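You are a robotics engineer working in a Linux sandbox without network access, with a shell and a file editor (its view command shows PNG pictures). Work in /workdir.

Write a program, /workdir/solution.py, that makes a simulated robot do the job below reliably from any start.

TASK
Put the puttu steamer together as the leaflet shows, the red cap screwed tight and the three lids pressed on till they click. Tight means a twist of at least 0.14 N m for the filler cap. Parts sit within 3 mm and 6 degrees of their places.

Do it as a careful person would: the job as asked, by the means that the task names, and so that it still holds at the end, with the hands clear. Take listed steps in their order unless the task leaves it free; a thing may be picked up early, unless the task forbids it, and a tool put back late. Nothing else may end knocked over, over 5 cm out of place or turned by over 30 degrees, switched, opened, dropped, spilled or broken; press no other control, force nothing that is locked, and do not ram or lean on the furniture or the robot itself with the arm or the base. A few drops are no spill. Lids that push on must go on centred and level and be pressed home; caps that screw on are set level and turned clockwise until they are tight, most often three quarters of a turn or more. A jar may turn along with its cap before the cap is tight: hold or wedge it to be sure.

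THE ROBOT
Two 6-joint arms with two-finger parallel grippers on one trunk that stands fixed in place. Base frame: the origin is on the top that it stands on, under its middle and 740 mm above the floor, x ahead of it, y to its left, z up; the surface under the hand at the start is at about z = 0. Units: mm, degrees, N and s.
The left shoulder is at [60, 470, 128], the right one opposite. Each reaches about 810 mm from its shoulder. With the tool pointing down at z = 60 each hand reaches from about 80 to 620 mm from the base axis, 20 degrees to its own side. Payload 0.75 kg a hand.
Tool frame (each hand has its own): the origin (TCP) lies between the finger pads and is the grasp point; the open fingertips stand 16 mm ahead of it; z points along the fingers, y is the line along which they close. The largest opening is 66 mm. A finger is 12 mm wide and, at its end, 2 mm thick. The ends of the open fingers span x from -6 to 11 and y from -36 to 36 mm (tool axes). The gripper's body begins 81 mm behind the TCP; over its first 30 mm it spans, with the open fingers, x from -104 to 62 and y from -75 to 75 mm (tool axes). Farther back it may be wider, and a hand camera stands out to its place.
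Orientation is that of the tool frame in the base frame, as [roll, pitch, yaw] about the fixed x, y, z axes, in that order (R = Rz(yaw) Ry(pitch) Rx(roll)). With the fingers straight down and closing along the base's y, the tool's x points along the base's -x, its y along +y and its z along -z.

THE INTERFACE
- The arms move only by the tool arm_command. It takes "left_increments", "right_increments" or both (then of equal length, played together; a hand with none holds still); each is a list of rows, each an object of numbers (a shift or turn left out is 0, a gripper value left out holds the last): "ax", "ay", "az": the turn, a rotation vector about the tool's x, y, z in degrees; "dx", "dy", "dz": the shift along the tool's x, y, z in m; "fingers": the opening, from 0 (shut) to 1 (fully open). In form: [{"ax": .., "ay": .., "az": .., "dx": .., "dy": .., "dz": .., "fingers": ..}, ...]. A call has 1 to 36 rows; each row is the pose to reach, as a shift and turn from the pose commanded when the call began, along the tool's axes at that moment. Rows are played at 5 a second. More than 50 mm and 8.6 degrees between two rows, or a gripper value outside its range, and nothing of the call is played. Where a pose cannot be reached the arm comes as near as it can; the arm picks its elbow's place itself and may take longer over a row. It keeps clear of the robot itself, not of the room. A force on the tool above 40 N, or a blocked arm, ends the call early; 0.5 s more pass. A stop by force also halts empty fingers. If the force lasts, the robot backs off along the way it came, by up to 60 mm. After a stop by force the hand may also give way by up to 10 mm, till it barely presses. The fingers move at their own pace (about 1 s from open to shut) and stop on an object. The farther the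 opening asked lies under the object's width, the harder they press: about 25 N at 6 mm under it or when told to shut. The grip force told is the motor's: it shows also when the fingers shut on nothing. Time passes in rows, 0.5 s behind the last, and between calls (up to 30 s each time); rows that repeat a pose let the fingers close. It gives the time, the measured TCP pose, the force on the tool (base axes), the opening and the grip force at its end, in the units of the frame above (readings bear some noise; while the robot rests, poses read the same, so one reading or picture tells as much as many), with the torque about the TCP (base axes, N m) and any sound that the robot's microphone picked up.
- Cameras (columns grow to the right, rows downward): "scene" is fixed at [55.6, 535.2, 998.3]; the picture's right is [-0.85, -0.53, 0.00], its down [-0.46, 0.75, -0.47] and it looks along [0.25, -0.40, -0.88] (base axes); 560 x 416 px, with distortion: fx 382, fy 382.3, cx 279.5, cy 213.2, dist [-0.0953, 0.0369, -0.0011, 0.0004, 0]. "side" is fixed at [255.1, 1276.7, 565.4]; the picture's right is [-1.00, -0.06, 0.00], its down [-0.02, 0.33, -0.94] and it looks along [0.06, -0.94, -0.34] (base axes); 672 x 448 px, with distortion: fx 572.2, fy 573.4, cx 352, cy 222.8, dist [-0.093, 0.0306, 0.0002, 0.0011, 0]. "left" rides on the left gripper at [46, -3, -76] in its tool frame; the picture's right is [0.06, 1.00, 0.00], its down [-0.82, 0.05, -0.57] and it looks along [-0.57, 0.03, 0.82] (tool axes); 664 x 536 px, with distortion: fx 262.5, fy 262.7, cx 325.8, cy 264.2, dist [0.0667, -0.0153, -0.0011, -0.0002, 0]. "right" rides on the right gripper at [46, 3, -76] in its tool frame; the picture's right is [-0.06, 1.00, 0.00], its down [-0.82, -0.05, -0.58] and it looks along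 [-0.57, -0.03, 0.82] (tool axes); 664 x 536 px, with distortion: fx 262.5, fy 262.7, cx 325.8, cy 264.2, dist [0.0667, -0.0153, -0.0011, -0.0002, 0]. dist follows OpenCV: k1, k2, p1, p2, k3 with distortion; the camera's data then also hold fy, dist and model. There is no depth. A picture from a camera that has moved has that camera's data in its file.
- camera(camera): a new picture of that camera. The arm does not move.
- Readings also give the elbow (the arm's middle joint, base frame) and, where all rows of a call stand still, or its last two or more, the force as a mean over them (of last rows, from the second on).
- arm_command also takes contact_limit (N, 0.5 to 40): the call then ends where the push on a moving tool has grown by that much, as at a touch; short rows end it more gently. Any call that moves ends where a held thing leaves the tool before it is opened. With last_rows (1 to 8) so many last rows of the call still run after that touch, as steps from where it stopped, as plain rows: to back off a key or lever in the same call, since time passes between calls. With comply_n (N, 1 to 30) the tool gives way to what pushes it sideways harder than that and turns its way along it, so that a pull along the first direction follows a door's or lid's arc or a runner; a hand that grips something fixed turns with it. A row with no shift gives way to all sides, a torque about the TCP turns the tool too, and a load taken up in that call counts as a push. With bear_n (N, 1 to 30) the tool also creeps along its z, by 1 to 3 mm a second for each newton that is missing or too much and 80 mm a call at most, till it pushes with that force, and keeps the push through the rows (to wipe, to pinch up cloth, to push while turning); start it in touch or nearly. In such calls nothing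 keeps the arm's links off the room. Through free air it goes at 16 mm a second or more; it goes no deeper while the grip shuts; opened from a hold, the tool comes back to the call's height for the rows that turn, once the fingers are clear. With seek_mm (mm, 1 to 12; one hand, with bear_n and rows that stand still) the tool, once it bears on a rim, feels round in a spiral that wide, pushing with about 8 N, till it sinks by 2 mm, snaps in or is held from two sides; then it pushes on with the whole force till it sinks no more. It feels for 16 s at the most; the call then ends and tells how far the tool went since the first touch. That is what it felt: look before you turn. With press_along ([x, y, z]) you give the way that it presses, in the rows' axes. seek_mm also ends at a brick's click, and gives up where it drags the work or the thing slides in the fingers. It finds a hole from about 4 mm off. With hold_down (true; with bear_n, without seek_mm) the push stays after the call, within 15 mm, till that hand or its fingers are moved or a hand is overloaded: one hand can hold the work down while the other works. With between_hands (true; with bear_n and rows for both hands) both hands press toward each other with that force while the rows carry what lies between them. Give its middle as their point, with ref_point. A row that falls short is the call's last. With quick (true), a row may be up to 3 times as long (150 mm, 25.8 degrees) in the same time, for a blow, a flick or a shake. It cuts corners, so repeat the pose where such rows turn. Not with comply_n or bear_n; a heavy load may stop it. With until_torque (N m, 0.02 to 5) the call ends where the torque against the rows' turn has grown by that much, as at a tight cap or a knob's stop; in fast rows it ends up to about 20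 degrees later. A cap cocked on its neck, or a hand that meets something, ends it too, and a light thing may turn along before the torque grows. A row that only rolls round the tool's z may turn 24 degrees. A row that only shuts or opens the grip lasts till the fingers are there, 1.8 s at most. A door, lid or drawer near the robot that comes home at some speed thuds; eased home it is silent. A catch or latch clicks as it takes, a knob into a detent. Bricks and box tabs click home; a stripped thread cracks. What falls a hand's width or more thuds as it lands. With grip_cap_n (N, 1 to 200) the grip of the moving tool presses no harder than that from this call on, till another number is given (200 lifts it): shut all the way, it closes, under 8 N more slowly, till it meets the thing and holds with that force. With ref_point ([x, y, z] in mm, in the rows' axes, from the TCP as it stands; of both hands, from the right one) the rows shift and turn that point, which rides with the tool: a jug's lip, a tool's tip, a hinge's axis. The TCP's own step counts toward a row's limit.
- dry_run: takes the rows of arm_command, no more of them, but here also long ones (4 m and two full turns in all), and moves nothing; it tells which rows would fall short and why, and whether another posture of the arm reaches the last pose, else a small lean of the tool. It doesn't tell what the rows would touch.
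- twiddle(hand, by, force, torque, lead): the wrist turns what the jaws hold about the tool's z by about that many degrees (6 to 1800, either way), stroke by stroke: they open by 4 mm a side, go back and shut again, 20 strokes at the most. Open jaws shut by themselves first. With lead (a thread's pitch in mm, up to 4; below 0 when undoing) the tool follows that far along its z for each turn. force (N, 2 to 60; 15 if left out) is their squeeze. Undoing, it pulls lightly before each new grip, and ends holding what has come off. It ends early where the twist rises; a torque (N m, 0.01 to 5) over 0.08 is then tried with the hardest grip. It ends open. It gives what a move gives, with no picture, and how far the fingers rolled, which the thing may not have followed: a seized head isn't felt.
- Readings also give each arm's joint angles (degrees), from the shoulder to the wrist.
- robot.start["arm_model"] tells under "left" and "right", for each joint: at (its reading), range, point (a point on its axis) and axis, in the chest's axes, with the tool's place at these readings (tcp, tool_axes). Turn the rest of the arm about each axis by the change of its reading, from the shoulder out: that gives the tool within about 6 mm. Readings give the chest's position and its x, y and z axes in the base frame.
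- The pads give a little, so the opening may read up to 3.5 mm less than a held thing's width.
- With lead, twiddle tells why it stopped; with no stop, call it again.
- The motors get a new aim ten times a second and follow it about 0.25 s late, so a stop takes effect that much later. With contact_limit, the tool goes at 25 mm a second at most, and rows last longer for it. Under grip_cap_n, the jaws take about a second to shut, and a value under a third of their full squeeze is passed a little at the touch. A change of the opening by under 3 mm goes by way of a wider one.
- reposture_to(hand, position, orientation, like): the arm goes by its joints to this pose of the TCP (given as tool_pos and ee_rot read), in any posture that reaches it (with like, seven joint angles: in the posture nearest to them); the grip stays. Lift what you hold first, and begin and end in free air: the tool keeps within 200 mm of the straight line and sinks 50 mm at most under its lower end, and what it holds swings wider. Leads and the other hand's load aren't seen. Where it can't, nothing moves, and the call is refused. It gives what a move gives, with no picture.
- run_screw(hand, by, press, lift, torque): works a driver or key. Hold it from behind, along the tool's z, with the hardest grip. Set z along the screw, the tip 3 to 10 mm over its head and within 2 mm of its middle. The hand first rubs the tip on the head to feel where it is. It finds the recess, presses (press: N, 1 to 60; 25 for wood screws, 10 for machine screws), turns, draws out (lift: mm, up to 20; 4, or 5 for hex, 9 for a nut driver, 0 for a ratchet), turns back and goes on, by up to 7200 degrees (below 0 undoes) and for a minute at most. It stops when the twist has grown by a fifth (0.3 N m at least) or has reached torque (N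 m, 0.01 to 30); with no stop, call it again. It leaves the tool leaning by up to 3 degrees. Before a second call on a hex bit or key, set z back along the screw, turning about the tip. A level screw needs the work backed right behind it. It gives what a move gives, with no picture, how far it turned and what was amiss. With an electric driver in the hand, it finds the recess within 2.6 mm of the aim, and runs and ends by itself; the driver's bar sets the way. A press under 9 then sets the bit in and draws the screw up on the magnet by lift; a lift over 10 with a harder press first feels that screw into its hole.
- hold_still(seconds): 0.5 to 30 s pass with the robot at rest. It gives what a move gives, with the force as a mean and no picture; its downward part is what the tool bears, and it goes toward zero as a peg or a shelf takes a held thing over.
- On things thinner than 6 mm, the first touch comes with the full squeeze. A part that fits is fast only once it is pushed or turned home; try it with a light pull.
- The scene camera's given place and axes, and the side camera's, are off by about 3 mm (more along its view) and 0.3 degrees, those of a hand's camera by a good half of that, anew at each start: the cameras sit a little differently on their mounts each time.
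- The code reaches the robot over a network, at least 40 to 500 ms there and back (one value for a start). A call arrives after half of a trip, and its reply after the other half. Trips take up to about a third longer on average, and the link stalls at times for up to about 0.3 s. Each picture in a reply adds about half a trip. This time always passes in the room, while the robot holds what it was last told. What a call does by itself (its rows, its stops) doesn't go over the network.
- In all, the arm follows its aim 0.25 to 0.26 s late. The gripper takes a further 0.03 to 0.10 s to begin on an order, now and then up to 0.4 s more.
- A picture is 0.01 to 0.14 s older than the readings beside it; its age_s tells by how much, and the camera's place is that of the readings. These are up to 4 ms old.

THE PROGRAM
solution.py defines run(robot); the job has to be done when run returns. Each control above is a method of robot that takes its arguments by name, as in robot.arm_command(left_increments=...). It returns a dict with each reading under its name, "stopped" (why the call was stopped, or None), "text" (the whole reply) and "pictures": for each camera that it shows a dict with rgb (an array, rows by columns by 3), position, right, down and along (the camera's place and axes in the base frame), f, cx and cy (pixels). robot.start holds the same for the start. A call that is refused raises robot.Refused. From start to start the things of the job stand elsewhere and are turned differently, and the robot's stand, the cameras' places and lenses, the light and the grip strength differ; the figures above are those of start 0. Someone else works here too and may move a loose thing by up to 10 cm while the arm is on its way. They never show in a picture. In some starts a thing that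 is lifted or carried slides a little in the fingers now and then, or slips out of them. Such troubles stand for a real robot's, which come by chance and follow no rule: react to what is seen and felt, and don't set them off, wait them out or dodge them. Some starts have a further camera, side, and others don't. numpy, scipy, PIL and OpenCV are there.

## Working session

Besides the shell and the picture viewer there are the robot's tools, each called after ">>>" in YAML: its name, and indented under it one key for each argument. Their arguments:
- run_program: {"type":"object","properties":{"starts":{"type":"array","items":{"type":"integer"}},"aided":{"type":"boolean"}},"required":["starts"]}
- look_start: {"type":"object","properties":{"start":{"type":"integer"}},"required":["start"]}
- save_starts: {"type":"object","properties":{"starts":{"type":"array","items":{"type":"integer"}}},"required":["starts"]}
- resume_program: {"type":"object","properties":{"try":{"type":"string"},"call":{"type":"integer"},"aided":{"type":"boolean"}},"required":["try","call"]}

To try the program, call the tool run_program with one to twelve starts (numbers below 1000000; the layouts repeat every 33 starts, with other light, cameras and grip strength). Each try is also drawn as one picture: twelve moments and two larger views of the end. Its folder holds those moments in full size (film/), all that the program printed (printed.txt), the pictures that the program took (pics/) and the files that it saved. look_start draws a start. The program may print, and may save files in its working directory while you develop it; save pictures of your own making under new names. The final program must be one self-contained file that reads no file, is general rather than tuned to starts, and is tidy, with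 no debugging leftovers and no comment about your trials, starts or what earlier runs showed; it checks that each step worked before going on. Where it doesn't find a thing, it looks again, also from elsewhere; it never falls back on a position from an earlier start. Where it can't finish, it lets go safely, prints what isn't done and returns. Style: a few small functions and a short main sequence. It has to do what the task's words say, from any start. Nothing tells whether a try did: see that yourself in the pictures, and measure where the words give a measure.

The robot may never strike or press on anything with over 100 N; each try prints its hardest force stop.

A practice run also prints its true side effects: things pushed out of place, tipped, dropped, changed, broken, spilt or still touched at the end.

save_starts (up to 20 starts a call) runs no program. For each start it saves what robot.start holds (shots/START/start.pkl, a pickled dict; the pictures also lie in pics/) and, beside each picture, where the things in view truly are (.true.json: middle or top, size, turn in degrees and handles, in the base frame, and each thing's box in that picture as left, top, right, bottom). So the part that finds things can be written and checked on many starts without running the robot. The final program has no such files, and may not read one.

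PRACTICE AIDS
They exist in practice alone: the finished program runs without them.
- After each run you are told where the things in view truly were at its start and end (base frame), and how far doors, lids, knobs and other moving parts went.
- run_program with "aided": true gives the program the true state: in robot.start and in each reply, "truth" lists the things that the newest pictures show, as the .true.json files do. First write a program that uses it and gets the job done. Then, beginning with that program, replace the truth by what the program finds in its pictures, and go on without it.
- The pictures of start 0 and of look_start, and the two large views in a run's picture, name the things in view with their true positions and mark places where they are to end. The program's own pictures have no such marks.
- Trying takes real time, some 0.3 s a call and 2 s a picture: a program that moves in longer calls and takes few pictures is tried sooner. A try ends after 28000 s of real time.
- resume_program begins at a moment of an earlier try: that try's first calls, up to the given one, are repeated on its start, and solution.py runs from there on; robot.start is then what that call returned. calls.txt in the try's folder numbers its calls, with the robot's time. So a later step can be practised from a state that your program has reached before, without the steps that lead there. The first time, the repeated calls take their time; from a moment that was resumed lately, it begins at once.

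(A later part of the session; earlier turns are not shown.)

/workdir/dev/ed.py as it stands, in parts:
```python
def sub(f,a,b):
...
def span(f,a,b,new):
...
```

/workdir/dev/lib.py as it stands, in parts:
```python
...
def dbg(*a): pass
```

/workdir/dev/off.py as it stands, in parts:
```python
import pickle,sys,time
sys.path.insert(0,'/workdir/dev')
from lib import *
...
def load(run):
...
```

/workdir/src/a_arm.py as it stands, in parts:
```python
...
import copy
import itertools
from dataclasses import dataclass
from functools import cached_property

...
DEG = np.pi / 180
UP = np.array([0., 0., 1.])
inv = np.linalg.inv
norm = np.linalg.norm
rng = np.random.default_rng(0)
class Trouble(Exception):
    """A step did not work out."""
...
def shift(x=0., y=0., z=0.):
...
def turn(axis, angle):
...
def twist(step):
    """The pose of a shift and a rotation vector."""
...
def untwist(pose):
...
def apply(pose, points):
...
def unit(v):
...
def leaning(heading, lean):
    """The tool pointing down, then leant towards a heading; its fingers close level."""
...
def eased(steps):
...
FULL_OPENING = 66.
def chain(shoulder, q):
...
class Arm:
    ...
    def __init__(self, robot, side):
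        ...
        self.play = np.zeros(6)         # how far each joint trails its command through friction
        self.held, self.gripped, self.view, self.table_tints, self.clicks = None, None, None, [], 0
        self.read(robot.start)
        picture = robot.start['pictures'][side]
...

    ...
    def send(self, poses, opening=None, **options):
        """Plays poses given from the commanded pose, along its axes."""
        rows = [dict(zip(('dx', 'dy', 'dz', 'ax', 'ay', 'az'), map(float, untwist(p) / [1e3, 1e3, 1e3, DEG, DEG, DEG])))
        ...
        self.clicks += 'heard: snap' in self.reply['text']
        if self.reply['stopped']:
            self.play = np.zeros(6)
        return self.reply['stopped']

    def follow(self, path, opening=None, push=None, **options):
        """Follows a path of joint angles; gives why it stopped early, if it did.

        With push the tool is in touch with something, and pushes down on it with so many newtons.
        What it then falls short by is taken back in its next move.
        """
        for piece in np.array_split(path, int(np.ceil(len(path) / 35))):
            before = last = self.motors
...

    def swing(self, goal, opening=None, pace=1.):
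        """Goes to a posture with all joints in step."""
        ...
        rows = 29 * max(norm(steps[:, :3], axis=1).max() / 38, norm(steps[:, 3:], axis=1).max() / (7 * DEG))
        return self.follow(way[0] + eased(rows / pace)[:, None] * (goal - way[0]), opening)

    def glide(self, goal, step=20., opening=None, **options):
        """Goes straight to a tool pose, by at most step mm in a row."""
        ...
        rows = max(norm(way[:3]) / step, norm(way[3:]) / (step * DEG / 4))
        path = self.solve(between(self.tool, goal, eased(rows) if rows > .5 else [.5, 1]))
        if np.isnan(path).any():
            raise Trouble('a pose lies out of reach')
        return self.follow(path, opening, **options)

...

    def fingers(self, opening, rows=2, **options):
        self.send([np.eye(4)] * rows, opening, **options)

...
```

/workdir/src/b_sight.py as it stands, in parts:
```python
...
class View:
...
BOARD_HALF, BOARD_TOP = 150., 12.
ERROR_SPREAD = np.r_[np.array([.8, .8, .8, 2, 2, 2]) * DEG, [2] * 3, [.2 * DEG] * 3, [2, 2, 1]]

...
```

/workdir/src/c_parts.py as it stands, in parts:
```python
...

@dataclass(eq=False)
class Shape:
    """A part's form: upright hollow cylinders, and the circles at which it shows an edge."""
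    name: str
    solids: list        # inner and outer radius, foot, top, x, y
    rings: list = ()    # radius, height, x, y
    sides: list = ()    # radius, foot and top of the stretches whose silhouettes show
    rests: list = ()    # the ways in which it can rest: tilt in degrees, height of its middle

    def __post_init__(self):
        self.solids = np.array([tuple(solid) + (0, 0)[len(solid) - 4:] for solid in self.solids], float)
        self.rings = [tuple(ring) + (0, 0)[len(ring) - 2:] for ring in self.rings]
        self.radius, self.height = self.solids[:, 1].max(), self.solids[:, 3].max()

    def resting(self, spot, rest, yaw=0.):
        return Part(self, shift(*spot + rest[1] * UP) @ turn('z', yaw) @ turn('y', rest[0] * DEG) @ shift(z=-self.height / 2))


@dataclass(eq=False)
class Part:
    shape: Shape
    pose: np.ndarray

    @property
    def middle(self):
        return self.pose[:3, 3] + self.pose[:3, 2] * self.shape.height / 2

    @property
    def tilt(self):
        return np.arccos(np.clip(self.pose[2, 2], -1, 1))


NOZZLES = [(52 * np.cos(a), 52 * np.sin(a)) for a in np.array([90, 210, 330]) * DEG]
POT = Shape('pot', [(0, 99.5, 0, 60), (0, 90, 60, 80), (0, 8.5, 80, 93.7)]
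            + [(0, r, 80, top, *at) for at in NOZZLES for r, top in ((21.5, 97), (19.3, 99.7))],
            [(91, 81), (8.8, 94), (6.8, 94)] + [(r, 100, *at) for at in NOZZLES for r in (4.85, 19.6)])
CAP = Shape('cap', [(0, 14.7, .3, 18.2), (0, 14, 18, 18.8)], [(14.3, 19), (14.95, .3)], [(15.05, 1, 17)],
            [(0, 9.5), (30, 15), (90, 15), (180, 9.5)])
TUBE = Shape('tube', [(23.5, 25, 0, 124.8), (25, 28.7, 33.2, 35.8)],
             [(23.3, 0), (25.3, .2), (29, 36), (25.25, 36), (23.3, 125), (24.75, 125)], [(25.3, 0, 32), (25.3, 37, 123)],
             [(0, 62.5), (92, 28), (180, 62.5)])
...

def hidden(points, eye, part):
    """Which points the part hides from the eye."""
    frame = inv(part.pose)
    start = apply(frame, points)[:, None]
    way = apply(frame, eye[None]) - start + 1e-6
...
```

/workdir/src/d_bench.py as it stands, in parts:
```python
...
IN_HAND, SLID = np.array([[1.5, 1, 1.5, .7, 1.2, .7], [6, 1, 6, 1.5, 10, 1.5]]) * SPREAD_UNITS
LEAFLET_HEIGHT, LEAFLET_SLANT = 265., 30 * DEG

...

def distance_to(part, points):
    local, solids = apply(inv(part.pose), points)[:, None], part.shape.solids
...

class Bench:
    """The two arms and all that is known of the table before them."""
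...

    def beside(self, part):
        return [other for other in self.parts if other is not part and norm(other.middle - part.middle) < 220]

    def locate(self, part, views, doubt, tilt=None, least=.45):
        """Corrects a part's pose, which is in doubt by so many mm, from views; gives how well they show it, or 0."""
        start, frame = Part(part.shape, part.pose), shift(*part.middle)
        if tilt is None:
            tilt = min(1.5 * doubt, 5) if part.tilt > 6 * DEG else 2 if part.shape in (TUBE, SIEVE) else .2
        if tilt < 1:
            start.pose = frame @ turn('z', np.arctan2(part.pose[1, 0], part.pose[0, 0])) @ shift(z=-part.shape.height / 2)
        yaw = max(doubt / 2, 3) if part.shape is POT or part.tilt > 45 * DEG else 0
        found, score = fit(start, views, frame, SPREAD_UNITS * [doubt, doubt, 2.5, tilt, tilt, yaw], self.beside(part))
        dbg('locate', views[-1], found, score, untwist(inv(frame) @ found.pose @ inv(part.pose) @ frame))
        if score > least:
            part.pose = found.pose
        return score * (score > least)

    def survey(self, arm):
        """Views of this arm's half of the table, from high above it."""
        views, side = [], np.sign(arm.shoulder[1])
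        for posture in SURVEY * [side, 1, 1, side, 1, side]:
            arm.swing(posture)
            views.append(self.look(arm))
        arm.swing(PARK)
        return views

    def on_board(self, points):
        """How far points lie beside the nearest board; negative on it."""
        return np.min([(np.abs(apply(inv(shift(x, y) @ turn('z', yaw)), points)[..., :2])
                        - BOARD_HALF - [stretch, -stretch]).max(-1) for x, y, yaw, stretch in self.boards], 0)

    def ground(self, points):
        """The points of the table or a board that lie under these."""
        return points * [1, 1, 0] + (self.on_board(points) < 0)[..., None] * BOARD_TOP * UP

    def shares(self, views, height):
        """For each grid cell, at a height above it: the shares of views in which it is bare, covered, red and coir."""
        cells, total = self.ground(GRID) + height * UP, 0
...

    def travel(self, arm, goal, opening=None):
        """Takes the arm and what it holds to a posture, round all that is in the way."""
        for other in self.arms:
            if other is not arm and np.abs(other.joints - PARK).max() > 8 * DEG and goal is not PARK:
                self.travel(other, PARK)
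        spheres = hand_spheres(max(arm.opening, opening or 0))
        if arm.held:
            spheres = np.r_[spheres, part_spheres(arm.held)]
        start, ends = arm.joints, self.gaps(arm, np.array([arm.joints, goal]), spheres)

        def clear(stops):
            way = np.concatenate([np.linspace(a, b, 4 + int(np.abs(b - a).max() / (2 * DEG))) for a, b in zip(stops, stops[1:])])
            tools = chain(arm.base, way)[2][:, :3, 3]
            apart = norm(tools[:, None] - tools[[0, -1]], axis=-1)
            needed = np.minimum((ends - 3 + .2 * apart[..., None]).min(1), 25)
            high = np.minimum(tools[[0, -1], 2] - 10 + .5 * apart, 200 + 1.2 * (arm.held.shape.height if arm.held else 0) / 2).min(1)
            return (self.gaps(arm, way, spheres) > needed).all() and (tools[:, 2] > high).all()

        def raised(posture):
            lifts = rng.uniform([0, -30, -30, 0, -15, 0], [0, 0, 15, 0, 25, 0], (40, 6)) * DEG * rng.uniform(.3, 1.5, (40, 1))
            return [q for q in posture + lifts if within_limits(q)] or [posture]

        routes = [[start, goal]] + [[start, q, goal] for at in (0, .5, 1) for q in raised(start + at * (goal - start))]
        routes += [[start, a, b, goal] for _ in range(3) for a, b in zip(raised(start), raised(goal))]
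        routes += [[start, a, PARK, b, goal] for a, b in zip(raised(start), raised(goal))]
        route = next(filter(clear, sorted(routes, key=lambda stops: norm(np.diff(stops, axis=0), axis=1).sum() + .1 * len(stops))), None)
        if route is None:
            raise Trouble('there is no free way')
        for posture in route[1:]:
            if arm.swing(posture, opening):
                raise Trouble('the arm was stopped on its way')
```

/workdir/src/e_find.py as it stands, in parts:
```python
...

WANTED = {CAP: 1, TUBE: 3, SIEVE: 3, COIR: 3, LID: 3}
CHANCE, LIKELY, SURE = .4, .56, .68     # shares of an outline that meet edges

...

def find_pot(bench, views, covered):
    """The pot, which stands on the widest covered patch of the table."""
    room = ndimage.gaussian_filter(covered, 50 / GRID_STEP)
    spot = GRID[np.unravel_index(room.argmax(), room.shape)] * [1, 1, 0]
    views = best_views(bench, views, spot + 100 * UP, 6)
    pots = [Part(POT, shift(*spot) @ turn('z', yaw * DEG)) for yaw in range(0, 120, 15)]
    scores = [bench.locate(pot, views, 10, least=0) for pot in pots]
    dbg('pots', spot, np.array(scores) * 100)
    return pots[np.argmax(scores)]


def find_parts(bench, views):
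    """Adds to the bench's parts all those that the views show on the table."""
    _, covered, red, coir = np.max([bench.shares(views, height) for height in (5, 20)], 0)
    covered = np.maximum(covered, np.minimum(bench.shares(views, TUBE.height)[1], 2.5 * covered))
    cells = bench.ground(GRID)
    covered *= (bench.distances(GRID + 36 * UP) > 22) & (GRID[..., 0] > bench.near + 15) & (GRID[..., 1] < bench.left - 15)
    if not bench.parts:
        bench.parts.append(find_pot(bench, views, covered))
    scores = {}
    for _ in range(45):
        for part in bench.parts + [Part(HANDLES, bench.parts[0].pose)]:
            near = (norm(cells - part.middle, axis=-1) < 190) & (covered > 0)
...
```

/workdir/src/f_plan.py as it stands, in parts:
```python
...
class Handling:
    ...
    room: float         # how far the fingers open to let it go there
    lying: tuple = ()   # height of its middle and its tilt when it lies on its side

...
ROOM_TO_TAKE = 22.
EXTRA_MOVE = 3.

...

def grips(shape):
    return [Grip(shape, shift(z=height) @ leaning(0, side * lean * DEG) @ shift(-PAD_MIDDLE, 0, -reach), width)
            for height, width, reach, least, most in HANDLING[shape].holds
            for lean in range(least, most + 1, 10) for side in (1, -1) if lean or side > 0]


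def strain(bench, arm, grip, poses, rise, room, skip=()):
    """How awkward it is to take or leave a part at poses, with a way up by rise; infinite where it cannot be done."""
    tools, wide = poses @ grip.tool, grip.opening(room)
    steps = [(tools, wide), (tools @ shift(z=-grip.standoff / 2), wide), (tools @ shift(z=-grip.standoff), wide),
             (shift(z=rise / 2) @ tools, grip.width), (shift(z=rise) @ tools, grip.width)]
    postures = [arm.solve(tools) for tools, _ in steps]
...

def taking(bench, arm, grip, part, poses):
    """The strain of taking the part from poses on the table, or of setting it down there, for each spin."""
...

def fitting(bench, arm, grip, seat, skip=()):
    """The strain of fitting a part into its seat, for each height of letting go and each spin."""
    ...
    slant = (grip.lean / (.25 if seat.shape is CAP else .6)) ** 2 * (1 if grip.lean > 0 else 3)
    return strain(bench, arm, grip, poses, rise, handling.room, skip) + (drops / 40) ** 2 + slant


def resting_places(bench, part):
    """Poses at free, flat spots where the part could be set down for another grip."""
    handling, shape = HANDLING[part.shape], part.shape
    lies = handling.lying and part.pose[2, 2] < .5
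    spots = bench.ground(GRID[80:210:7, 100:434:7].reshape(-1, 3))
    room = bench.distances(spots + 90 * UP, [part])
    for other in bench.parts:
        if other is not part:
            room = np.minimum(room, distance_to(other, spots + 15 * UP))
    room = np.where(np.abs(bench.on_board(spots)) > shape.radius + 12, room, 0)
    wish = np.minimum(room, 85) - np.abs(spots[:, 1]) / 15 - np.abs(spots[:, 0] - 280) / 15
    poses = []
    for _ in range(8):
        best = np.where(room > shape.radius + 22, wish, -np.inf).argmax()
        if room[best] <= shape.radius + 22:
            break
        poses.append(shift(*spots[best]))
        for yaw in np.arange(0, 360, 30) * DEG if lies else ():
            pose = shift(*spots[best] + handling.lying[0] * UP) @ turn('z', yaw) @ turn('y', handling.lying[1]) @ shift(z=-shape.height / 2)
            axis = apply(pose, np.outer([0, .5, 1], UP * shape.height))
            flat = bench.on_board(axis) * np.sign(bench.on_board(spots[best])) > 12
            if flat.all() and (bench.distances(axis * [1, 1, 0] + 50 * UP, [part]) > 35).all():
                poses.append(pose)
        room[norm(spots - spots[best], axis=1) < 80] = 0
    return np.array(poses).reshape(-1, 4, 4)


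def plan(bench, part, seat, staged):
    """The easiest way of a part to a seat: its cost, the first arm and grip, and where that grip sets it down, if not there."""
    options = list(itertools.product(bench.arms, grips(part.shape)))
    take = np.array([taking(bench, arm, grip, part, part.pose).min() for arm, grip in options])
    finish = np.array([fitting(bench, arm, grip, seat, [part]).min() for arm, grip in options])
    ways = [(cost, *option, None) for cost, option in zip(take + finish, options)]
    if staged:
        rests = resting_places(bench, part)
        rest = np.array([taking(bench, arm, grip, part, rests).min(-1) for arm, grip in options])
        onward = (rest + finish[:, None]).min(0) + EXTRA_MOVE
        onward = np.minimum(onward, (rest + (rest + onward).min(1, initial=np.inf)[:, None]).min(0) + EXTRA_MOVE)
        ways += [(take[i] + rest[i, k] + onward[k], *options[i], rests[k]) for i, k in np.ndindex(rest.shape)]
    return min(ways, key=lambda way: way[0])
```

```bash
cd /workdir; python3 - <<'E'
import sys;sys.path.insert(0,'dev')
from ed import *
# ---- arm
sub('src/a_arm.py',"""        self.held, self.gripped, self.view, self.table_tints, self.clicks = None, None, None, [], 0
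""","""        self.load, self.view, self.table_tints, self.clicks = None, None, [], 0
""")
sub('src/a_arm.py','''        """Plays poses given from the commanded pose, along its axes."""''','''        """Plays poses given from the commanded pose, along its axes; tells whether the torque asked for came."""''')
sub('src/a_arm.py',"""        if self.reply['stopped']:
            self.play = np.zeros(6)
        return self.reply['stopped']
""","""        if self.reply['stopped']:
            self.play = np.zeros(6)
            if 'left the tool' in self.reply['stopped']:
                self.load = None
            if 'torque grew' not in self.reply['stopped']:
                raise Trouble(self.reply['stopped'])
        return bool(self.reply['stopped'])
""")
sub('src/a_arm.py','"""Follows a path of joint angles; gives why it stopped early, if it did.','"""Follows a path of joint angles; tells whether the torque asked for came.')
sub('src/a_arm.py',"""                return self.reply['stopped']
            self.play = play""","""                return True
            self.play = play""")
sub('src/a_arm.py',"        return self.follow(way[0] + eased","        self.follow(way[0] + eased")
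sub('src/a_arm.py',"def swing(self, goal, opening=None, pace=1.):","def swing(self, goal, opening=None):")
sub('src/a_arm.py',"eased(rows / pace)","eased(rows)")
sub('src/a_arm.py',"        return self.follow(path, opening, **options)","        self.follow(path, opening, push)")
sub('src/a_arm.py',"def glide(self, goal, step=20., opening=None, **options):","def glide(self, goal, step=20., opening=None, push=None):")
sub('src/a_arm.py',"""        if np.isnan(path).any():
            raise Trouble('a pose lies out of reach')
""","")
sub('src/a_arm.py',"""        for piece in np.array_split(path""","""        if np.isnan(path).any():
            raise Trouble('a pose lies out of reach')
        for piece in np.array_split(path""")
sub('src/a_arm.py',"""    def fingers(self, opening, rows=2, **options):
        self.send([np.eye(4)] * rows, opening, **options)""","""    def fingers(self, opening):
        self.send([np.eye(4)] * 2, opening)""")
sub('src/b_sight.py',"[2, 2, 1]]","[3, 3, 1]]")
# ---- parts
span('src/c_parts.py','@dataclass(eq=False)\nclass Part','NOZZLES =','''@dataclass(eq=False)
class Part:
    shape: Shape
    pose: np.ndarray

    @property
    def middle(self):
        return self.pose[:3, 3] + self.pose[:3, 2] * self.shape.height / 2

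    @property
    def tilt(self):
        return np.arccos(np.clip(self.pose[2, 2], -1, 1))

    @cached_property
    def seats(self):
        return [Seat(shape, self, at) for shape, at in SEATS.get(self.shape, ())]

    @property
    def riders(self):
        """All that has been put on or into it."""
        return [rider for seat in self.seats if seat.part for rider in (seat.part, *seat.part.riders)]

    def move(self, pose):
        for rider in self.riders:
            rider.pose = pose @ inv(self.pose) @ rider.pose
        self.pose = pose


@dataclass(eq=False)
class Seat:
    """Where a part belongs: on a base, over a point of it."""
    shape: Shape
    base: Part
    at: tuple
    part: Part = None
    home: bool = False      # the part is pressed or screwed home

    def pose(self, height):
        return self.base.pose @ shift(*self.at, height)

    def offset(self, pose):
        """Where the foot of a part with this pose is, in the seat's frame."""
        return (inv(self.pose(0)) @ pose)[:3, 3]


''')
sub('src/c_parts.py','\n\n\ndef hidden','''
SEATS = {POT: [(CAP, (0, 0))] + [(TUBE, at) for at in NOZZLES], TUBE: [(shape, (0, 0)) for shape in (SIEVE, COIR, LID)]}
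WANTED = {CAP: 1, TUBE: 3, SIEVE: 3, COIR: 3, LID: 3}       # in the leaflet's order


def hidden''')
sub('src/e_find.py',"WANTED = {CAP: 1, TUBE: 3, SIEVE: 3, COIR: 3, LID: 3}\n","")
sub('src/e_find.py',".4, .56, .68",".4, .56, .65")
# ---- bench
span('src/d_bench.py','class Bench','    def beside','''@dataclass(eq=False)
class Load:
    """A part in the fingers, with its pose in the tool frame: as it was gripped, and as it was last seen."""
    part: Part
    width: float
    gripped: np.ndarray
    pose: np.ndarray

    @property
    def spheres(self):
        return part_spheres(Part(self.part.shape, self.pose))


class Bench:
    """The two arms and all that is known of the table before them."""

    def __init__(self, robot):
        self.robot = robot
        self.arms = [Arm(robot, 'left'), Arm(robot, 'right')]
        self.boards, self.pot, self.parts = None, None, []
        self.tries = Counter()      # grips that were begun and did not work out

    @property
    def seats(self):
        """The seats there are so far, in the leaflet's order."""
        seats = [seat for part in (self.pot, *self.pot.riders) for seat in part.seats]
        return sorted(seats, key=lambda seat: list(WANTED).index(seat.shape))

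    def loose(self, shape):
        return [part for part in self.parts if part.shape is shape and part not in self.pot.riders]

    def look(self, arm):
        """A new view; it also tells how a held part now sits in the fingers."""
        view = arm.view = View(arm, self.robot.camera(camera=arm.side)['pictures'][arm.side])
        arm.motors, load = view.motors, arm.load
        if load:
            start = Part(load.part.shape, view.tool @ load.gripped)
            (part, score), (slid, slid_score) = (fit(start, [view], view.tool, s, self.beside(start)) for s in (IN_HAND, SLID))
            if slid_score > max(score + .15, LIKELY):
                dbg('SLID', score, slid_score)
                part, score, load.gripped = slid, slid_score, inv(view.tool) @ slid.pose
            dbg('held', view, part, score, untwist(inv(view.tool) @ part.pose @ inv(load.pose)))
            if score < CHANCE:
                raise Trouble(f'the {part.shape.name} has slipped')
            load.pose, view.carried = inv(view.tool) @ part.pose, [part]
        return view

''')
sub('src/a_arm.py',"import itertools\n","import itertools\nfrom collections import Counter\n")
sub('src/e_find.py',"CHANCE, LIKELY, SURE = .4, .56, .65     # shares of an outline that meet edges\n\n\n","")
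sub('src/d_bench.py',"LEAFLET_HEIGHT, LEAFLET_SLANT","CHANCE, LIKELY, SURE = .4, .56, .65     # shares of an outline that meet edges\nLEAFLET_HEIGHT, LEAFLET_SLANT")
span('src/d_bench.py','    def locate(','    def on_board','''    def locate(self, part, views, doubt, tilt=None, least=.45):
        """Corrects a part's pose, which is in doubt by so many mm, from views; gives how well they show it, or 0."""
        start, frame = Part(part.shape, part.pose), shift(*part.middle)
        if tilt is None:
            tilt = min(1.5 * doubt, 5) if part.tilt > 6 * DEG else 2 if part.shape in (TUBE, SIEVE) else .2
        if tilt < 1:
            start.pose = frame @ turn('z', np.arctan2(part.pose[1, 0], part.pose[0, 0])) @ shift(z=-part.shape.height / 2)
        yaw = max(doubt / 2, 3) if part.shape is POT or part.tilt > 45 * DEG else 0
        found, score = fit(start, views, frame, SPREAD_UNITS * [doubt, doubt, 1.8, tilt, tilt, yaw], self.beside(part))
        dbg('locate', views[-1], found, score, untwist(inv(frame) @ found.pose @ inv(part.pose) @ frame))
        if score > least:
            part.move(found.pose)
        return score * (score > least)

    def survey(self, arm):
        """Views of this arm's half of the table, from high above it; later ones are taken from other places."""
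        views, side = [], np.sign(arm.shoulder[1])
        for posture in SURVEY * [side, 1, 1, side, 1, side]:
            if self.pot:
                posture = np.clip(posture + rng.uniform(-1, 1, 6) * [6, 0, 0, 6, 5, 25] * DEG, JOINT_LOW, JOINT_HIGH)
                if self.gaps(arm, posture[None], riding_spheres(arm)).min() < 25:
                    continue
                self.travel(arm, posture)
            else:
                arm.swing(posture)
            views.append(self.look(arm))
        self.park(arm)
        return views

    def park(self, arm):
        if np.abs(arm.joints - PARK).max() > 8 * DEG:
            self.travel(arm, PARK) if self.pot else arm.swing(PARK)

''')
sub('src/d_bench.py','''def distance_to(''','''def riding_spheres(arm, opening=0):
    """Spheres round the hand and what it holds."""
    return np.concatenate([hand_spheres(max(arm.opening, opening))] + ([arm.load.spheres] if arm.load else []))


def distance_to(''')
span('src/d_bench.py','    def travel(',None,'''    def travel(self, arm, goal, opening=None):
        """Takes the arm and what it holds to a posture, round all that is in the way."""
        if np.isnan(goal).any():
            raise Trouble('a pose lies out of reach')
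        for other in self.arms:
            if other is not arm and goal is not PARK:
                self.park(other)
        spheres = riding_spheres(arm, opening or 0)
        start, ends = arm.joints, self.gaps(arm, np.array([arm.joints, goal]), spheres)
        cruise = 200 + (.6 * arm.load.part.shape.height if arm.load else 0)

        def margin(stops):
            way = np.concatenate([np.linspace(a, b, 4 + int(np.abs(b - a).max() / (2 * DEG))) for a, b in zip(stops, stops[1:])])
            tools = chain(arm.base, way)[2][:, :3, 3]
            apart = norm(tools[:, None] - tools[[0, -1]], axis=-1)
            needed = np.minimum((ends - 3 + .2 * apart[..., None]).min(1), 25)
            high = np.minimum(tools[[0, -1], 2] - 10 + .5 * apart, cruise).min(1)
            return min((self.gaps(arm, way, spheres) - needed).min(), (tools[:, 2] - high).min())

        def raised(posture):
            lifts = rng.uniform([0, -30, -30, 0, -15, 0], [0, 0, 15, 0, 25, 0], (40, 6)) * DEG * rng.uniform(.3, 1.5, (40, 1))
            return [q for q in posture + lifts if within_limits(q)] or [posture]

        routes = [[start, goal]] + [[start, q, goal] for at in (0, .5, 1) for q in raised(start + at * (goal - start))]
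        routes += [[start, a, b, goal] for _ in range(3) for a, b in zip(raised(start), raised(goal))]
        routes += [[start, a, PARK, b, goal] for a, b in zip(raised(start), raised(goal))]
        routes.sort(key=lambda stops: norm(np.diff(stops, axis=0), axis=1).sum() + .1 * len(stops))
        route = next((stops for stops in routes if margin(stops) > 0), None) or max(routes, key=margin)
        if margin(route) < -8 and goal is not PARK:
            raise Trouble('there is no free way')
        for posture in route[1:]:
            arm.swing(posture, opening)
''')
# ---- plan
span('src/f_plan.py','    lying: tuple','SPINS =','''    stages: tuple = ()  # ways to put it down on the way to standing it up: tilt in degrees, height of its middle


HANDLING = {CAP: Handling(((13, 30, 9, 0, 60), (9.5, 30, 10, 70, 140)), 94, 85, (0,), 9, ((90, 15),)),
            TUBE: Handling(((100, 50.5, 4, 0, 60), (80, 50.5, 4, 0, 70), (62, 50.5, 4, 40, 140)), 100, 82.5, (0,), 22, ((92, 28),)),
            SIEVE: Handling(((82, 11.5, 10, 0, 50), (42, 3, 10, 50, 140)), 125, 17.5, (20, 30, 40, 50, 60), 6, ((100, 13),)),
            COIR: Handling(((24, 60, 6, 0, 60), (20, 60, 6, 70, 140)), 125, 36, (0, 15, 30, 45, 60, 70), 22, ((90, 30),)),
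            LID: Handling(((24, 17, 10, 0, 60), (7, 57.5, 10, 70, 140)), 125, 113, (0,), 22, ((35, 29), (140, 17)))}
''')
span('src/f_plan.py','@dataclass(eq=False)\nclass Seat','def strain','''def grips(shape):
    return [Grip(shape, shift(z=height) @ leaning(0, side * lean * DEG) @ shift(-PAD_MIDDLE, 0, -reach), width)
            for height, width, reach, least, most in HANDLING[shape].holds
            for lean in range(least, most + 1, 10) for side in (1, -1) if lean or side > 0]


def held_grip(arm):
    return Grip(arm.load.part.shape, inv(arm.load.pose), arm.load.width)


''')
span('src/f_plan.py','def taking(','def fitting','''def rise_from(poses):
    """How far a part is lifted at first: from the steamer, till it is over the tubes."""
    return np.where(poses[..., 2, 3] > 110, np.maximum(228 - poses[..., 2, 3], 30), LIFT)


def taking(bench, arm, grip, part, poses):
    """The strain of taking the part from poses, or of setting it down there, for each spin."""
    poses = poses[..., None, :, :] @ SPINS
    return strain(bench, arm, grip, poses, rise_from(poses), ROOM_TO_TAKE, [part])


''')
sub('src/f_plan.py',"""    return strain(bench, arm, grip, poses, rise, handling.room, skip) + (drops / 40) ** 2 + slant""",
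"""    return strain(bench, arm, grip, poses, rise, handling.room, skip) + (drops / 40) ** 2 + slant + (grip.width != handling.holds[0][1]) * 1e3""")
span('src/f_plan.py','def resting_places',None,'''def resting_places(bench, part):
    """Poses at free, flat spots where the part could be set down for another grip."""
    shape, stages = part.shape, HANDLING[part.shape].stages if part.tilt > 45 * DEG else ()
    spots = bench.ground(GRID[80:210:7, 100:434:7].reshape(-1, 3))
    room = bench.distances(spots + 90 * UP, [part])
    for other in bench.parts:
        if other is not part:
            room = np.minimum(room, distance_to(other, spots + 15 * UP))
    room = np.where(np.abs(bench.on_board(spots)) > shape.radius + 12, room, 0)
    wish = np.minimum(room, 85) - np.abs(spots[:, 1]) / 15 - np.abs(spots[:, 0] - 280) / 15
    poses = []
    for _ in range(8):
        best = np.where(room > shape.radius + 22, wish, -np.inf).argmax()
        if room[best] <= shape.radius + 22:
            break
        poses.append(shift(*spots[best]))
        for stage, yaw in itertools.product(stages, np.arange(0, 360, 30) * DEG):
            pose = shape.resting(spots[best], stage, yaw).pose
            axis = apply(pose, np.outer([0, .5, 1], UP * shape.height))
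            flat = bench.on_board(axis) * np.sign(bench.on_board(spots[best])) > 12
            if flat.all() and (bench.distances(axis * [1, 1, 0] + 50 * UP, [part]) > 35).all():
                poses.append(pose)
        room[norm(spots - spots[best], axis=1) < 80] = 0
    return np.array(poses).reshape(-1, 4, 4)


def plan(bench, part, seat, staged):
    """The easiest way of a part to a seat: its cost, the first arm and grip, and where that grip sets it down, if not there."""
    options = [(arm, grip) for arm in bench.arms for grip in grips(part.shape) if abs(grip.lean) < part.tilt + 75 * DEG]
    doubt = np.array([1.5 * bench.tries[arm, part.shape, grip.lean] for arm, grip in options])
    take = np.array([taking(bench, arm, grip, part, part.pose).min() for arm, grip in options]) + doubt
    finish = np.array([fitting(bench, arm, grip, seat, [part]).min() for arm, grip in options])
    ways = [(cost, *option, None) for cost, option in zip(take + finish, options)]
    if staged:
        rests = resting_places(bench, part)
        rest = np.array([taking(bench, arm, grip, part, rests).min(-1) for arm, grip in options])
        onward = np.full(len(rests), np.inf)
        for _ in range(3):
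            onward = (rest + (doubt + np.minimum(finish, (rest + onward).min(1, initial=np.inf)))[:, None]).min(0) + EXTRA_MOVE
        ways += [(take[i] + rest[i, k] + onward[k], *options[i], rests[k]) for i, k in np.ndindex(rest.shape)]
    return min(ways, key=lambda way: way[0])
''')
# ---- find
span('src/e_find.py','def find_pot','def find_parts','''def find_pot(bench, views, covered):
    """Finds the pot where it was, or else on the widest covered patch of the table."""
    known = bench.pot
    if known and bench.locate(known, best_views(bench, views, known.middle + 190 * UP, 6), 7, least=LIKELY):
        return known
    room = ndimage.gaussian_filter(covered, 50 / GRID_STEP)
    spot = GRID[np.unravel_index(room.argmax(), room.shape)]
    bench.parts = []
    views = best_views(bench, views, spot + 100 * UP, 6)
    pots = [Part(POT, shift(*spot) @ turn('z', yaw * DEG)) for yaw in range(0, 180, 15)]
    scores = [bench.locate(pot, views, 10, least=0) for pot in pots]
    dbg('pots', spot, np.array(scores) * 100)
    if max(scores) < LIKELY:
        raise Trouble('the pot is not to be seen')
    pot = pots[np.argmax(scores)]
    if known:
        poses = pot.pose @ turn('z', np.array([0, 120, 240]) * DEG)
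        known.move(poses[(poses[:, :3, 0] @ known.pose[:3, 0]).argmax()])
    return known or pot


''')
E
cat > src/g_skills.py <<'E'
# ---------------------------------------------------------------- taking and setting down

def grasp(bench, arm, part, grip, spin, room):
    """Brings the open hand to a part by sight, and shuts it."""
    def tool(back=0.):
        return part.pose @ spin @ grip.tool @ shift(z=-back)

    bench.travel(arm, arm.solve(tool(grip.standoff)), FULL_OPENING)
    views = [bench.look(arm)]
    if not bench.locate(part, views, 7):
        raise Trouble(f'the {part.shape.name} is not where it was')
    arm.glide(tool(grip.standoff - 25))
    bench.locate(part, views + [bench.look(arm)], 2)
    arm.fingers(grip.opening(room))
    arm.glide(tool(12), 10)
    arm.glide(tool(), 4, push=0)
    dbg('at grip', untwist(inv(tool()) @ arm.tool))
    arm.fingers(0)
    dbg('shut', arm.opening, arm.reply[arm.side + '_finger_force'], arm.force)
    if not grip.width - 4.5 < arm.opening < grip.width + 2:
        raise Trouble(f'the {part.shape.name} was missed')
    pose = inv(arm.tool) @ part.pose
    pose = twist(np.r_[0, 0, 0, np.cross(pose[:3, 2], unit(pose[:3, 2] * [1, 0, 1]))]) @ pose
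    pose[1, 3] = 0
    arm.load = Load(part, grip.width, pose, pose)
    bench.parts.remove(part)


def let_go(bench, arm, room, fall=0.):
    """Opens the fingers and draws the hand back; gives the part."""
    arm.press(0)
    part, grip, way = arm.load.part, held_grip(arm), arm.tool
    part.move(way @ arm.load.pose @ shift(z=-fall))
    arm.load = None
    bench.parts.append(part)
    arm.fingers(grip.opening(room))
    dbg('opened', untwist(inv(way) @ arm.tool), arm.force)
    arm.glide(way @ shift(z=-grip.standoff), 9)
    arm.fingers(FULL_OPENING)
    return part


def lower_to_table(bench, arm, pose):
    tool = pose @ inv(arm.load.pose)
    arm.glide(shift(z=8) @ tool, 12)
    arm.glide(shift(z=-4) @ tool, 3, push=0)
    dbg('set down', untwist(inv(tool) @ arm.tool), arm.force)
    part = let_go(bench, arm, ROOM_TO_TAKE)
    if not bench.locate(part, [bench.look(arm)], 7, least=LIKELY):
        raise Trouble(f'the {part.shape.name} did not stay where it was put')


def pick(bench, arm, part, grip):
    """Lifts a part; if it slides in the fingers, it is put back for a new grip."""
    grasp(bench, arm, part, grip, SPINS[taking(bench, arm, grip, part, part.pose).argmin()], ROOM_TO_TAKE)
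    gripped, pose = arm.load.pose, arm.tool @ arm.load.pose
    arm.glide(shift(z=rise_from(pose)) @ arm.tool, 12)
    bench.look(arm)
    if norm((arm.load.pose @ inv(gripped))[:3, 3]) > 7 and pose[2, 3] < 110:
        dbg('sliding')
        lower_to_table(bench, arm, pose)


def set_down(bench, arm, poses):
    """Sets the held part down at the handiest of these poses."""
    cost = taking(bench, arm, held_grip(arm), None, poses)
    if not np.isfinite(cost).any():
        raise Trouble(f'there is no place to put the {arm.load.part.shape.name}')
    place, spin = np.unravel_index(cost.argmin(), cost.shape)
    pose = poses[place] @ SPINS[spin]
    bench.travel(arm, arm.solve(shift(z=LIFT) @ pose @ inv(arm.load.pose)))
    bench.look(arm)
    lower_to_table(bench, arm, pose)


# ---------------------------------------------------------------- fitting

def vantage(bench, arm, seat, hover):
    """A tool pose near hover from which the camera sees the seat best."""
    angles = np.arange(24) * 15 * DEG
    rim = apply(seat.pose(HANDLING[seat.shape].entry + 1), seat.shape.radius * .8 * np.c_[np.cos(angles), np.sin(angles), 0 * angles])
    side, spheres = hover[:3, 1], riding_spheres(arm)
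    steps = [back * np.cross(UP, side) + across * side + up * UP for back in (-20, 0, 30, 60) for across in (-65, -35, 35, 65) for up in (5, 40)]

    def merit(step):
        tool = shift(*step) @ hover
        posture = arm.solve(tool)
        if not within_limits(posture) or bench.gaps(arm, posture[None], spheres).min() < 8:
            return -np.inf
        return arm.view.imagined(tool).shows(rim, bench.parts).mean() - norm(step) / 300

    return shift(*max([0 * UP] + steps, key=merit)) @ hover


def line_up(bench, arm, seat):
    """Brings the held part close over its seat; gives the height to let it go from and the tool pose for a height."""
    handling, cost = HANDLING[seat.shape], fitting(bench, arm, held_grip(arm), seat)
    drop, spin = np.unravel_index(cost.argmin(), cost.shape)
    dbg('fitting', cost.min(), handling.drops[drop], spin)
    if not np.isfinite(cost).any():
        raise Trouble(f'the {seat.shape.name} sits badly in the fingers')

    def tool(height):
        return seat.pose(height) @ SPINS[spin] @ inv(arm.load.pose)

    bench.travel(arm, arm.solve(vantage(bench, arm, seat, tool(handling.entry + HOVER))))
    views = [bench.look(arm)]
    if not bench.locate(seat.base, views, 7, least=.5):
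        raise Trouble(f'the {seat.base.shape.name} is not where it was')
    bench.travel(arm, arm.solve(tool(handling.entry + HOVER)))
    bench.locate(seat.base, views + [bench.look(arm)], 2)
    return handling.drops[drop], tool


def enter(bench, arm, seat, tool):
    """Lowers the held part over the edge of its base.

    Where it catches, its height there tells how far the camera has misjudged its distance.
    """
    def offset():
        return seat.offset(arm.tool @ arm.load.pose) - entry * UP

    entry, aside = HANDLING[seat.shape].entry, np.zeros(3)
    for trust in (1, .5, 1.5, 0, 0):
        for height in (9, 6, 4):
            arm.glide(shift(*aside) @ tool(entry + height), 4)
            dbg('over', offset(), arm.force)
            if height < 9 and norm((offset() - aside @ seat.base.pose[:3, :3])[:2]) < .7:
                break
        arm.glide(shift(*aside[:2]) @ tool(entry - 11), 3, push=0)
        dbg('entered', offset(), arm.force)
        sight = seat.pose(entry)[:3, 3] - bench.look(arm).pose[:3, 3]
        if offset()[2] < -5:
            return
        aside = sight * np.clip(offset()[2], -4, 5) / sight[2] * trust + rng.normal(size=3) * [1, 1, 0] * (.7 if trust else 1.5)
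        arm.glide(shift(z=14) @ arm.tool, 6)
        bench.locate(seat.base, [bench.look(arm)], 1)
    raise Trouble(f'the {seat.shape.name} does not go on')


def seat_and_check(bench, arm, seat, tool, drop):
    """Takes an entered part down to its seat, lets it go and looks whether it is home."""
    handling, clicks = HANDLING[seat.shape], arm.load.clicks
    for push in (10, 16, 24) if seat.shape is LID else (0,):
        if arm.clicks == clicks or not push:
            arm.glide(tool(handling.seat + (drop or (0 if push else -3))), 8, push=push)
            dbg('down', push, seat.offset(arm.tool @ arm.load.pose), arm.force)
    if seat.shape is LID and arm.clicks == clicks:
        arm.glide(shift(z=30) @ arm.tool, 6)
        raise Trouble('the lid does not click')
    seat.part = let_go(bench, arm, handling.room, drop)
    seat.home = seat.shape in (SIEVE, LID)
    view = bench.look(arm)
    if seat.shape is COIR:
        bench.locate(seat.base, [view], 2)
    seen = bench.locate(seat.part, [view], 2, 4 if seat.shape is TUBE else 1)
    dbg('result', seat.offset(seat.part.pose), seat.part.tilt / DEG, seen)
    if seat.shape in (TUBE, COIR):
        if not seen:
            raise Trouble(f'the {seat.shape.name} is not to be seen in its place')
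        seat.home = seat.offset(seat.part.pose)[2] < handling.seat + 5


def insert(bench, arm, seat):
    """Lowers the held part onto or into its base and leaves it there."""
    drop, tool = line_up(bench, arm, seat)
    arm.load.clicks = arm.clicks
    enter(bench, arm, seat, tool)
    seat_and_check(bench, arm, seat, tool, drop)


def settle(bench, seat):
    """Takes hold of a part that sits high or askew, and pushes it home."""
    part, handling = seat.part, HANDLING[seat.shape]
    poses = np.array([part.pose, seat.pose(handling.seat + (30 if seat.shape is COIR else 0))])[:, None] @ SPINS
    options = [(arm, grip) for arm in bench.arms for grip in grips(part.shape) if abs(grip.lean) < 65 * DEG]
    cost = np.array([strain(bench, arm, grip, poses, 0, handling.room, [part]).sum(0) for arm, grip in options])
    option, spin = np.unravel_index(cost.argmin(), cost.shape)
    arm, grip = options[option]
    dbg('== settle', seat.shape.name, seat.offset(part.pose), part.tilt / DEG, arm.side, grip.lean / DEG, cost.min())
    if not np.isfinite(cost).any():
        raise Trouble(f'the {seat.shape.name} cannot be pushed home')
    grasp(bench, arm, part, grip, SPINS[spin], handling.room)
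    turned = inv(seat.pose(0)) @ arm.tool @ arm.load.pose
    upright = turn('z', np.arctan2(turned[1, 0], turned[0, 0]))
    seat_and_check(bench, arm, seat, lambda height: seat.pose(height) @ upright @ inv(arm.load.pose), 0)


def stroke(bench, arm, grip, cap):
    """The spins of the longest clockwise turn that an arm can give the cap in one grip."""
    spins = turn('z', np.arange(0, -720, -5) * DEG)
    tools = cap.pose @ spins @ grip.tool
    postures = arm.solve(tools)
    free = within_limits(postures, 7 * DEG) & within_limits(arm.solve(tools @ shift(z=-grip.standoff)), 4 * DEG)
    free[free] = bench.gaps(arm, postures[free], hand_spheres(grip.opening(HANDLING[CAP].room)), [cap]).min(1, initial=9) > 0
    runs, _ = ndimage.label(free)
    return spins[free & (runs == np.bincount(runs, free).argmax())][:64]


def wrench(arm, about):
    """Bears down on the cap, which holds the pot fast, and turns it degree by degree; tells whether it is tight."""
    arm.press(16)
    step, tight = inv(arm.tool) @ about @ turn('z', -DEG) @ inv(about) @ arm.tool, 0
    for _ in range(14):
        arm.send([step] * 2)
        tight += -arm.torque @ arm.tool[:3, 2] > TIGHT
        dbg('step', untwist(arm.tool), arm.force, arm.torque * 100, [(t['yaw']) for t in arm.reply.get('truth', []) if t['name'] in ('filler cap', 'puttu steamer')])
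        if tight > 1:
            return True
    return False


def tighten(bench, seat):
    """Gives the cap on the neck one more turn, as far as the wrist goes or till it is tight."""
    cap = seat.part
    options = [(arm, grip, stroke(bench, arm, grip, cap)) for arm in bench.arms for grip in grips(CAP) if abs(grip.lean) < 35 * DEG]
    arm, grip, spins = max(options, key=lambda option: len(option[2]) * np.cos(2.5 * option[1].lean))
    dbg('== stroke', arm.side, grip.lean / DEG, len(spins))
    if len(spins) < 6:
        raise Trouble('the cap cannot be reached')
    grasp(bench, arm, cap, grip, spins[0], HANDLING[CAP].room)
    about = shift(*(arm.tool @ arm.load.pose)[:3, 3])
    way = arm.solve(about @ (inv(spins[0]) @ spins[1:]) @ inv(about) @ arm.tool)
    seat.home = bool(arm.follow(way, push=6, until_torque=.1)) and wrench(arm, about)
    dbg('turned', seat.offset(arm.tool @ arm.load.pose), arm.force, arm.torque * 100, seat.home)
    let_go(bench, arm, HANDLING[CAP].room)
    seat.base.pose[:2, 3] = cap.pose[:2, 3]


def fill(bench, seat):
    """Brings the handiest of the loose parts into a seat, or a step nearer to it."""
    loose = bench.loose(seat.shape)
    if not loose:
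        raise Trouble(f'a {seat.shape.name} is missing')
    ways = [(*plan(bench, part, seat, False), part) for part in loose]
    if min(way[0] for way in ways) > 2 * EXTRA_MOVE:
        ways = [(*plan(bench, part, seat, True), part) for part in loose]
    cost, arm, grip, rest, part = min(ways, key=lambda way: way[0])
    dbg('==', seat.shape.name, part.middle, part.tilt / DEG, arm.side, grip.lean / DEG, grip.tool[2, 3], cost, rest is not None and Part(part.shape, rest))
    if cost > 500:
        raise Trouble(f'no {seat.shape.name} can be brought to its place')
    bench.tries[arm, part.shape, grip.lean] += 1
    pick(bench, arm, part, grip)
    if arm.load:
        insert(bench, arm, seat) if rest is None else set_down(bench, arm, rest[None])
    bench.tries[arm, part.shape, grip.lean] -= 1
E
sed -i 's/^EXTRA_MOVE = 3\.$/EXTRA_MOVE = 3.\nTIGHT = .32         # N m at the wrist, of which its own friction takes up to 0.1/' src/f_plan.py
python3 - <<'E'
import sys;sys.path.insert(0,'/workdir/dev')
from ed import *
sub('src/d_bench.py',"""    pose: np.ndarray

    @property
    def spheres""","""    pose: np.ndarray
    clicks: int = 0

    @property
    def spheres""")
E
```

```text
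(no output)
```

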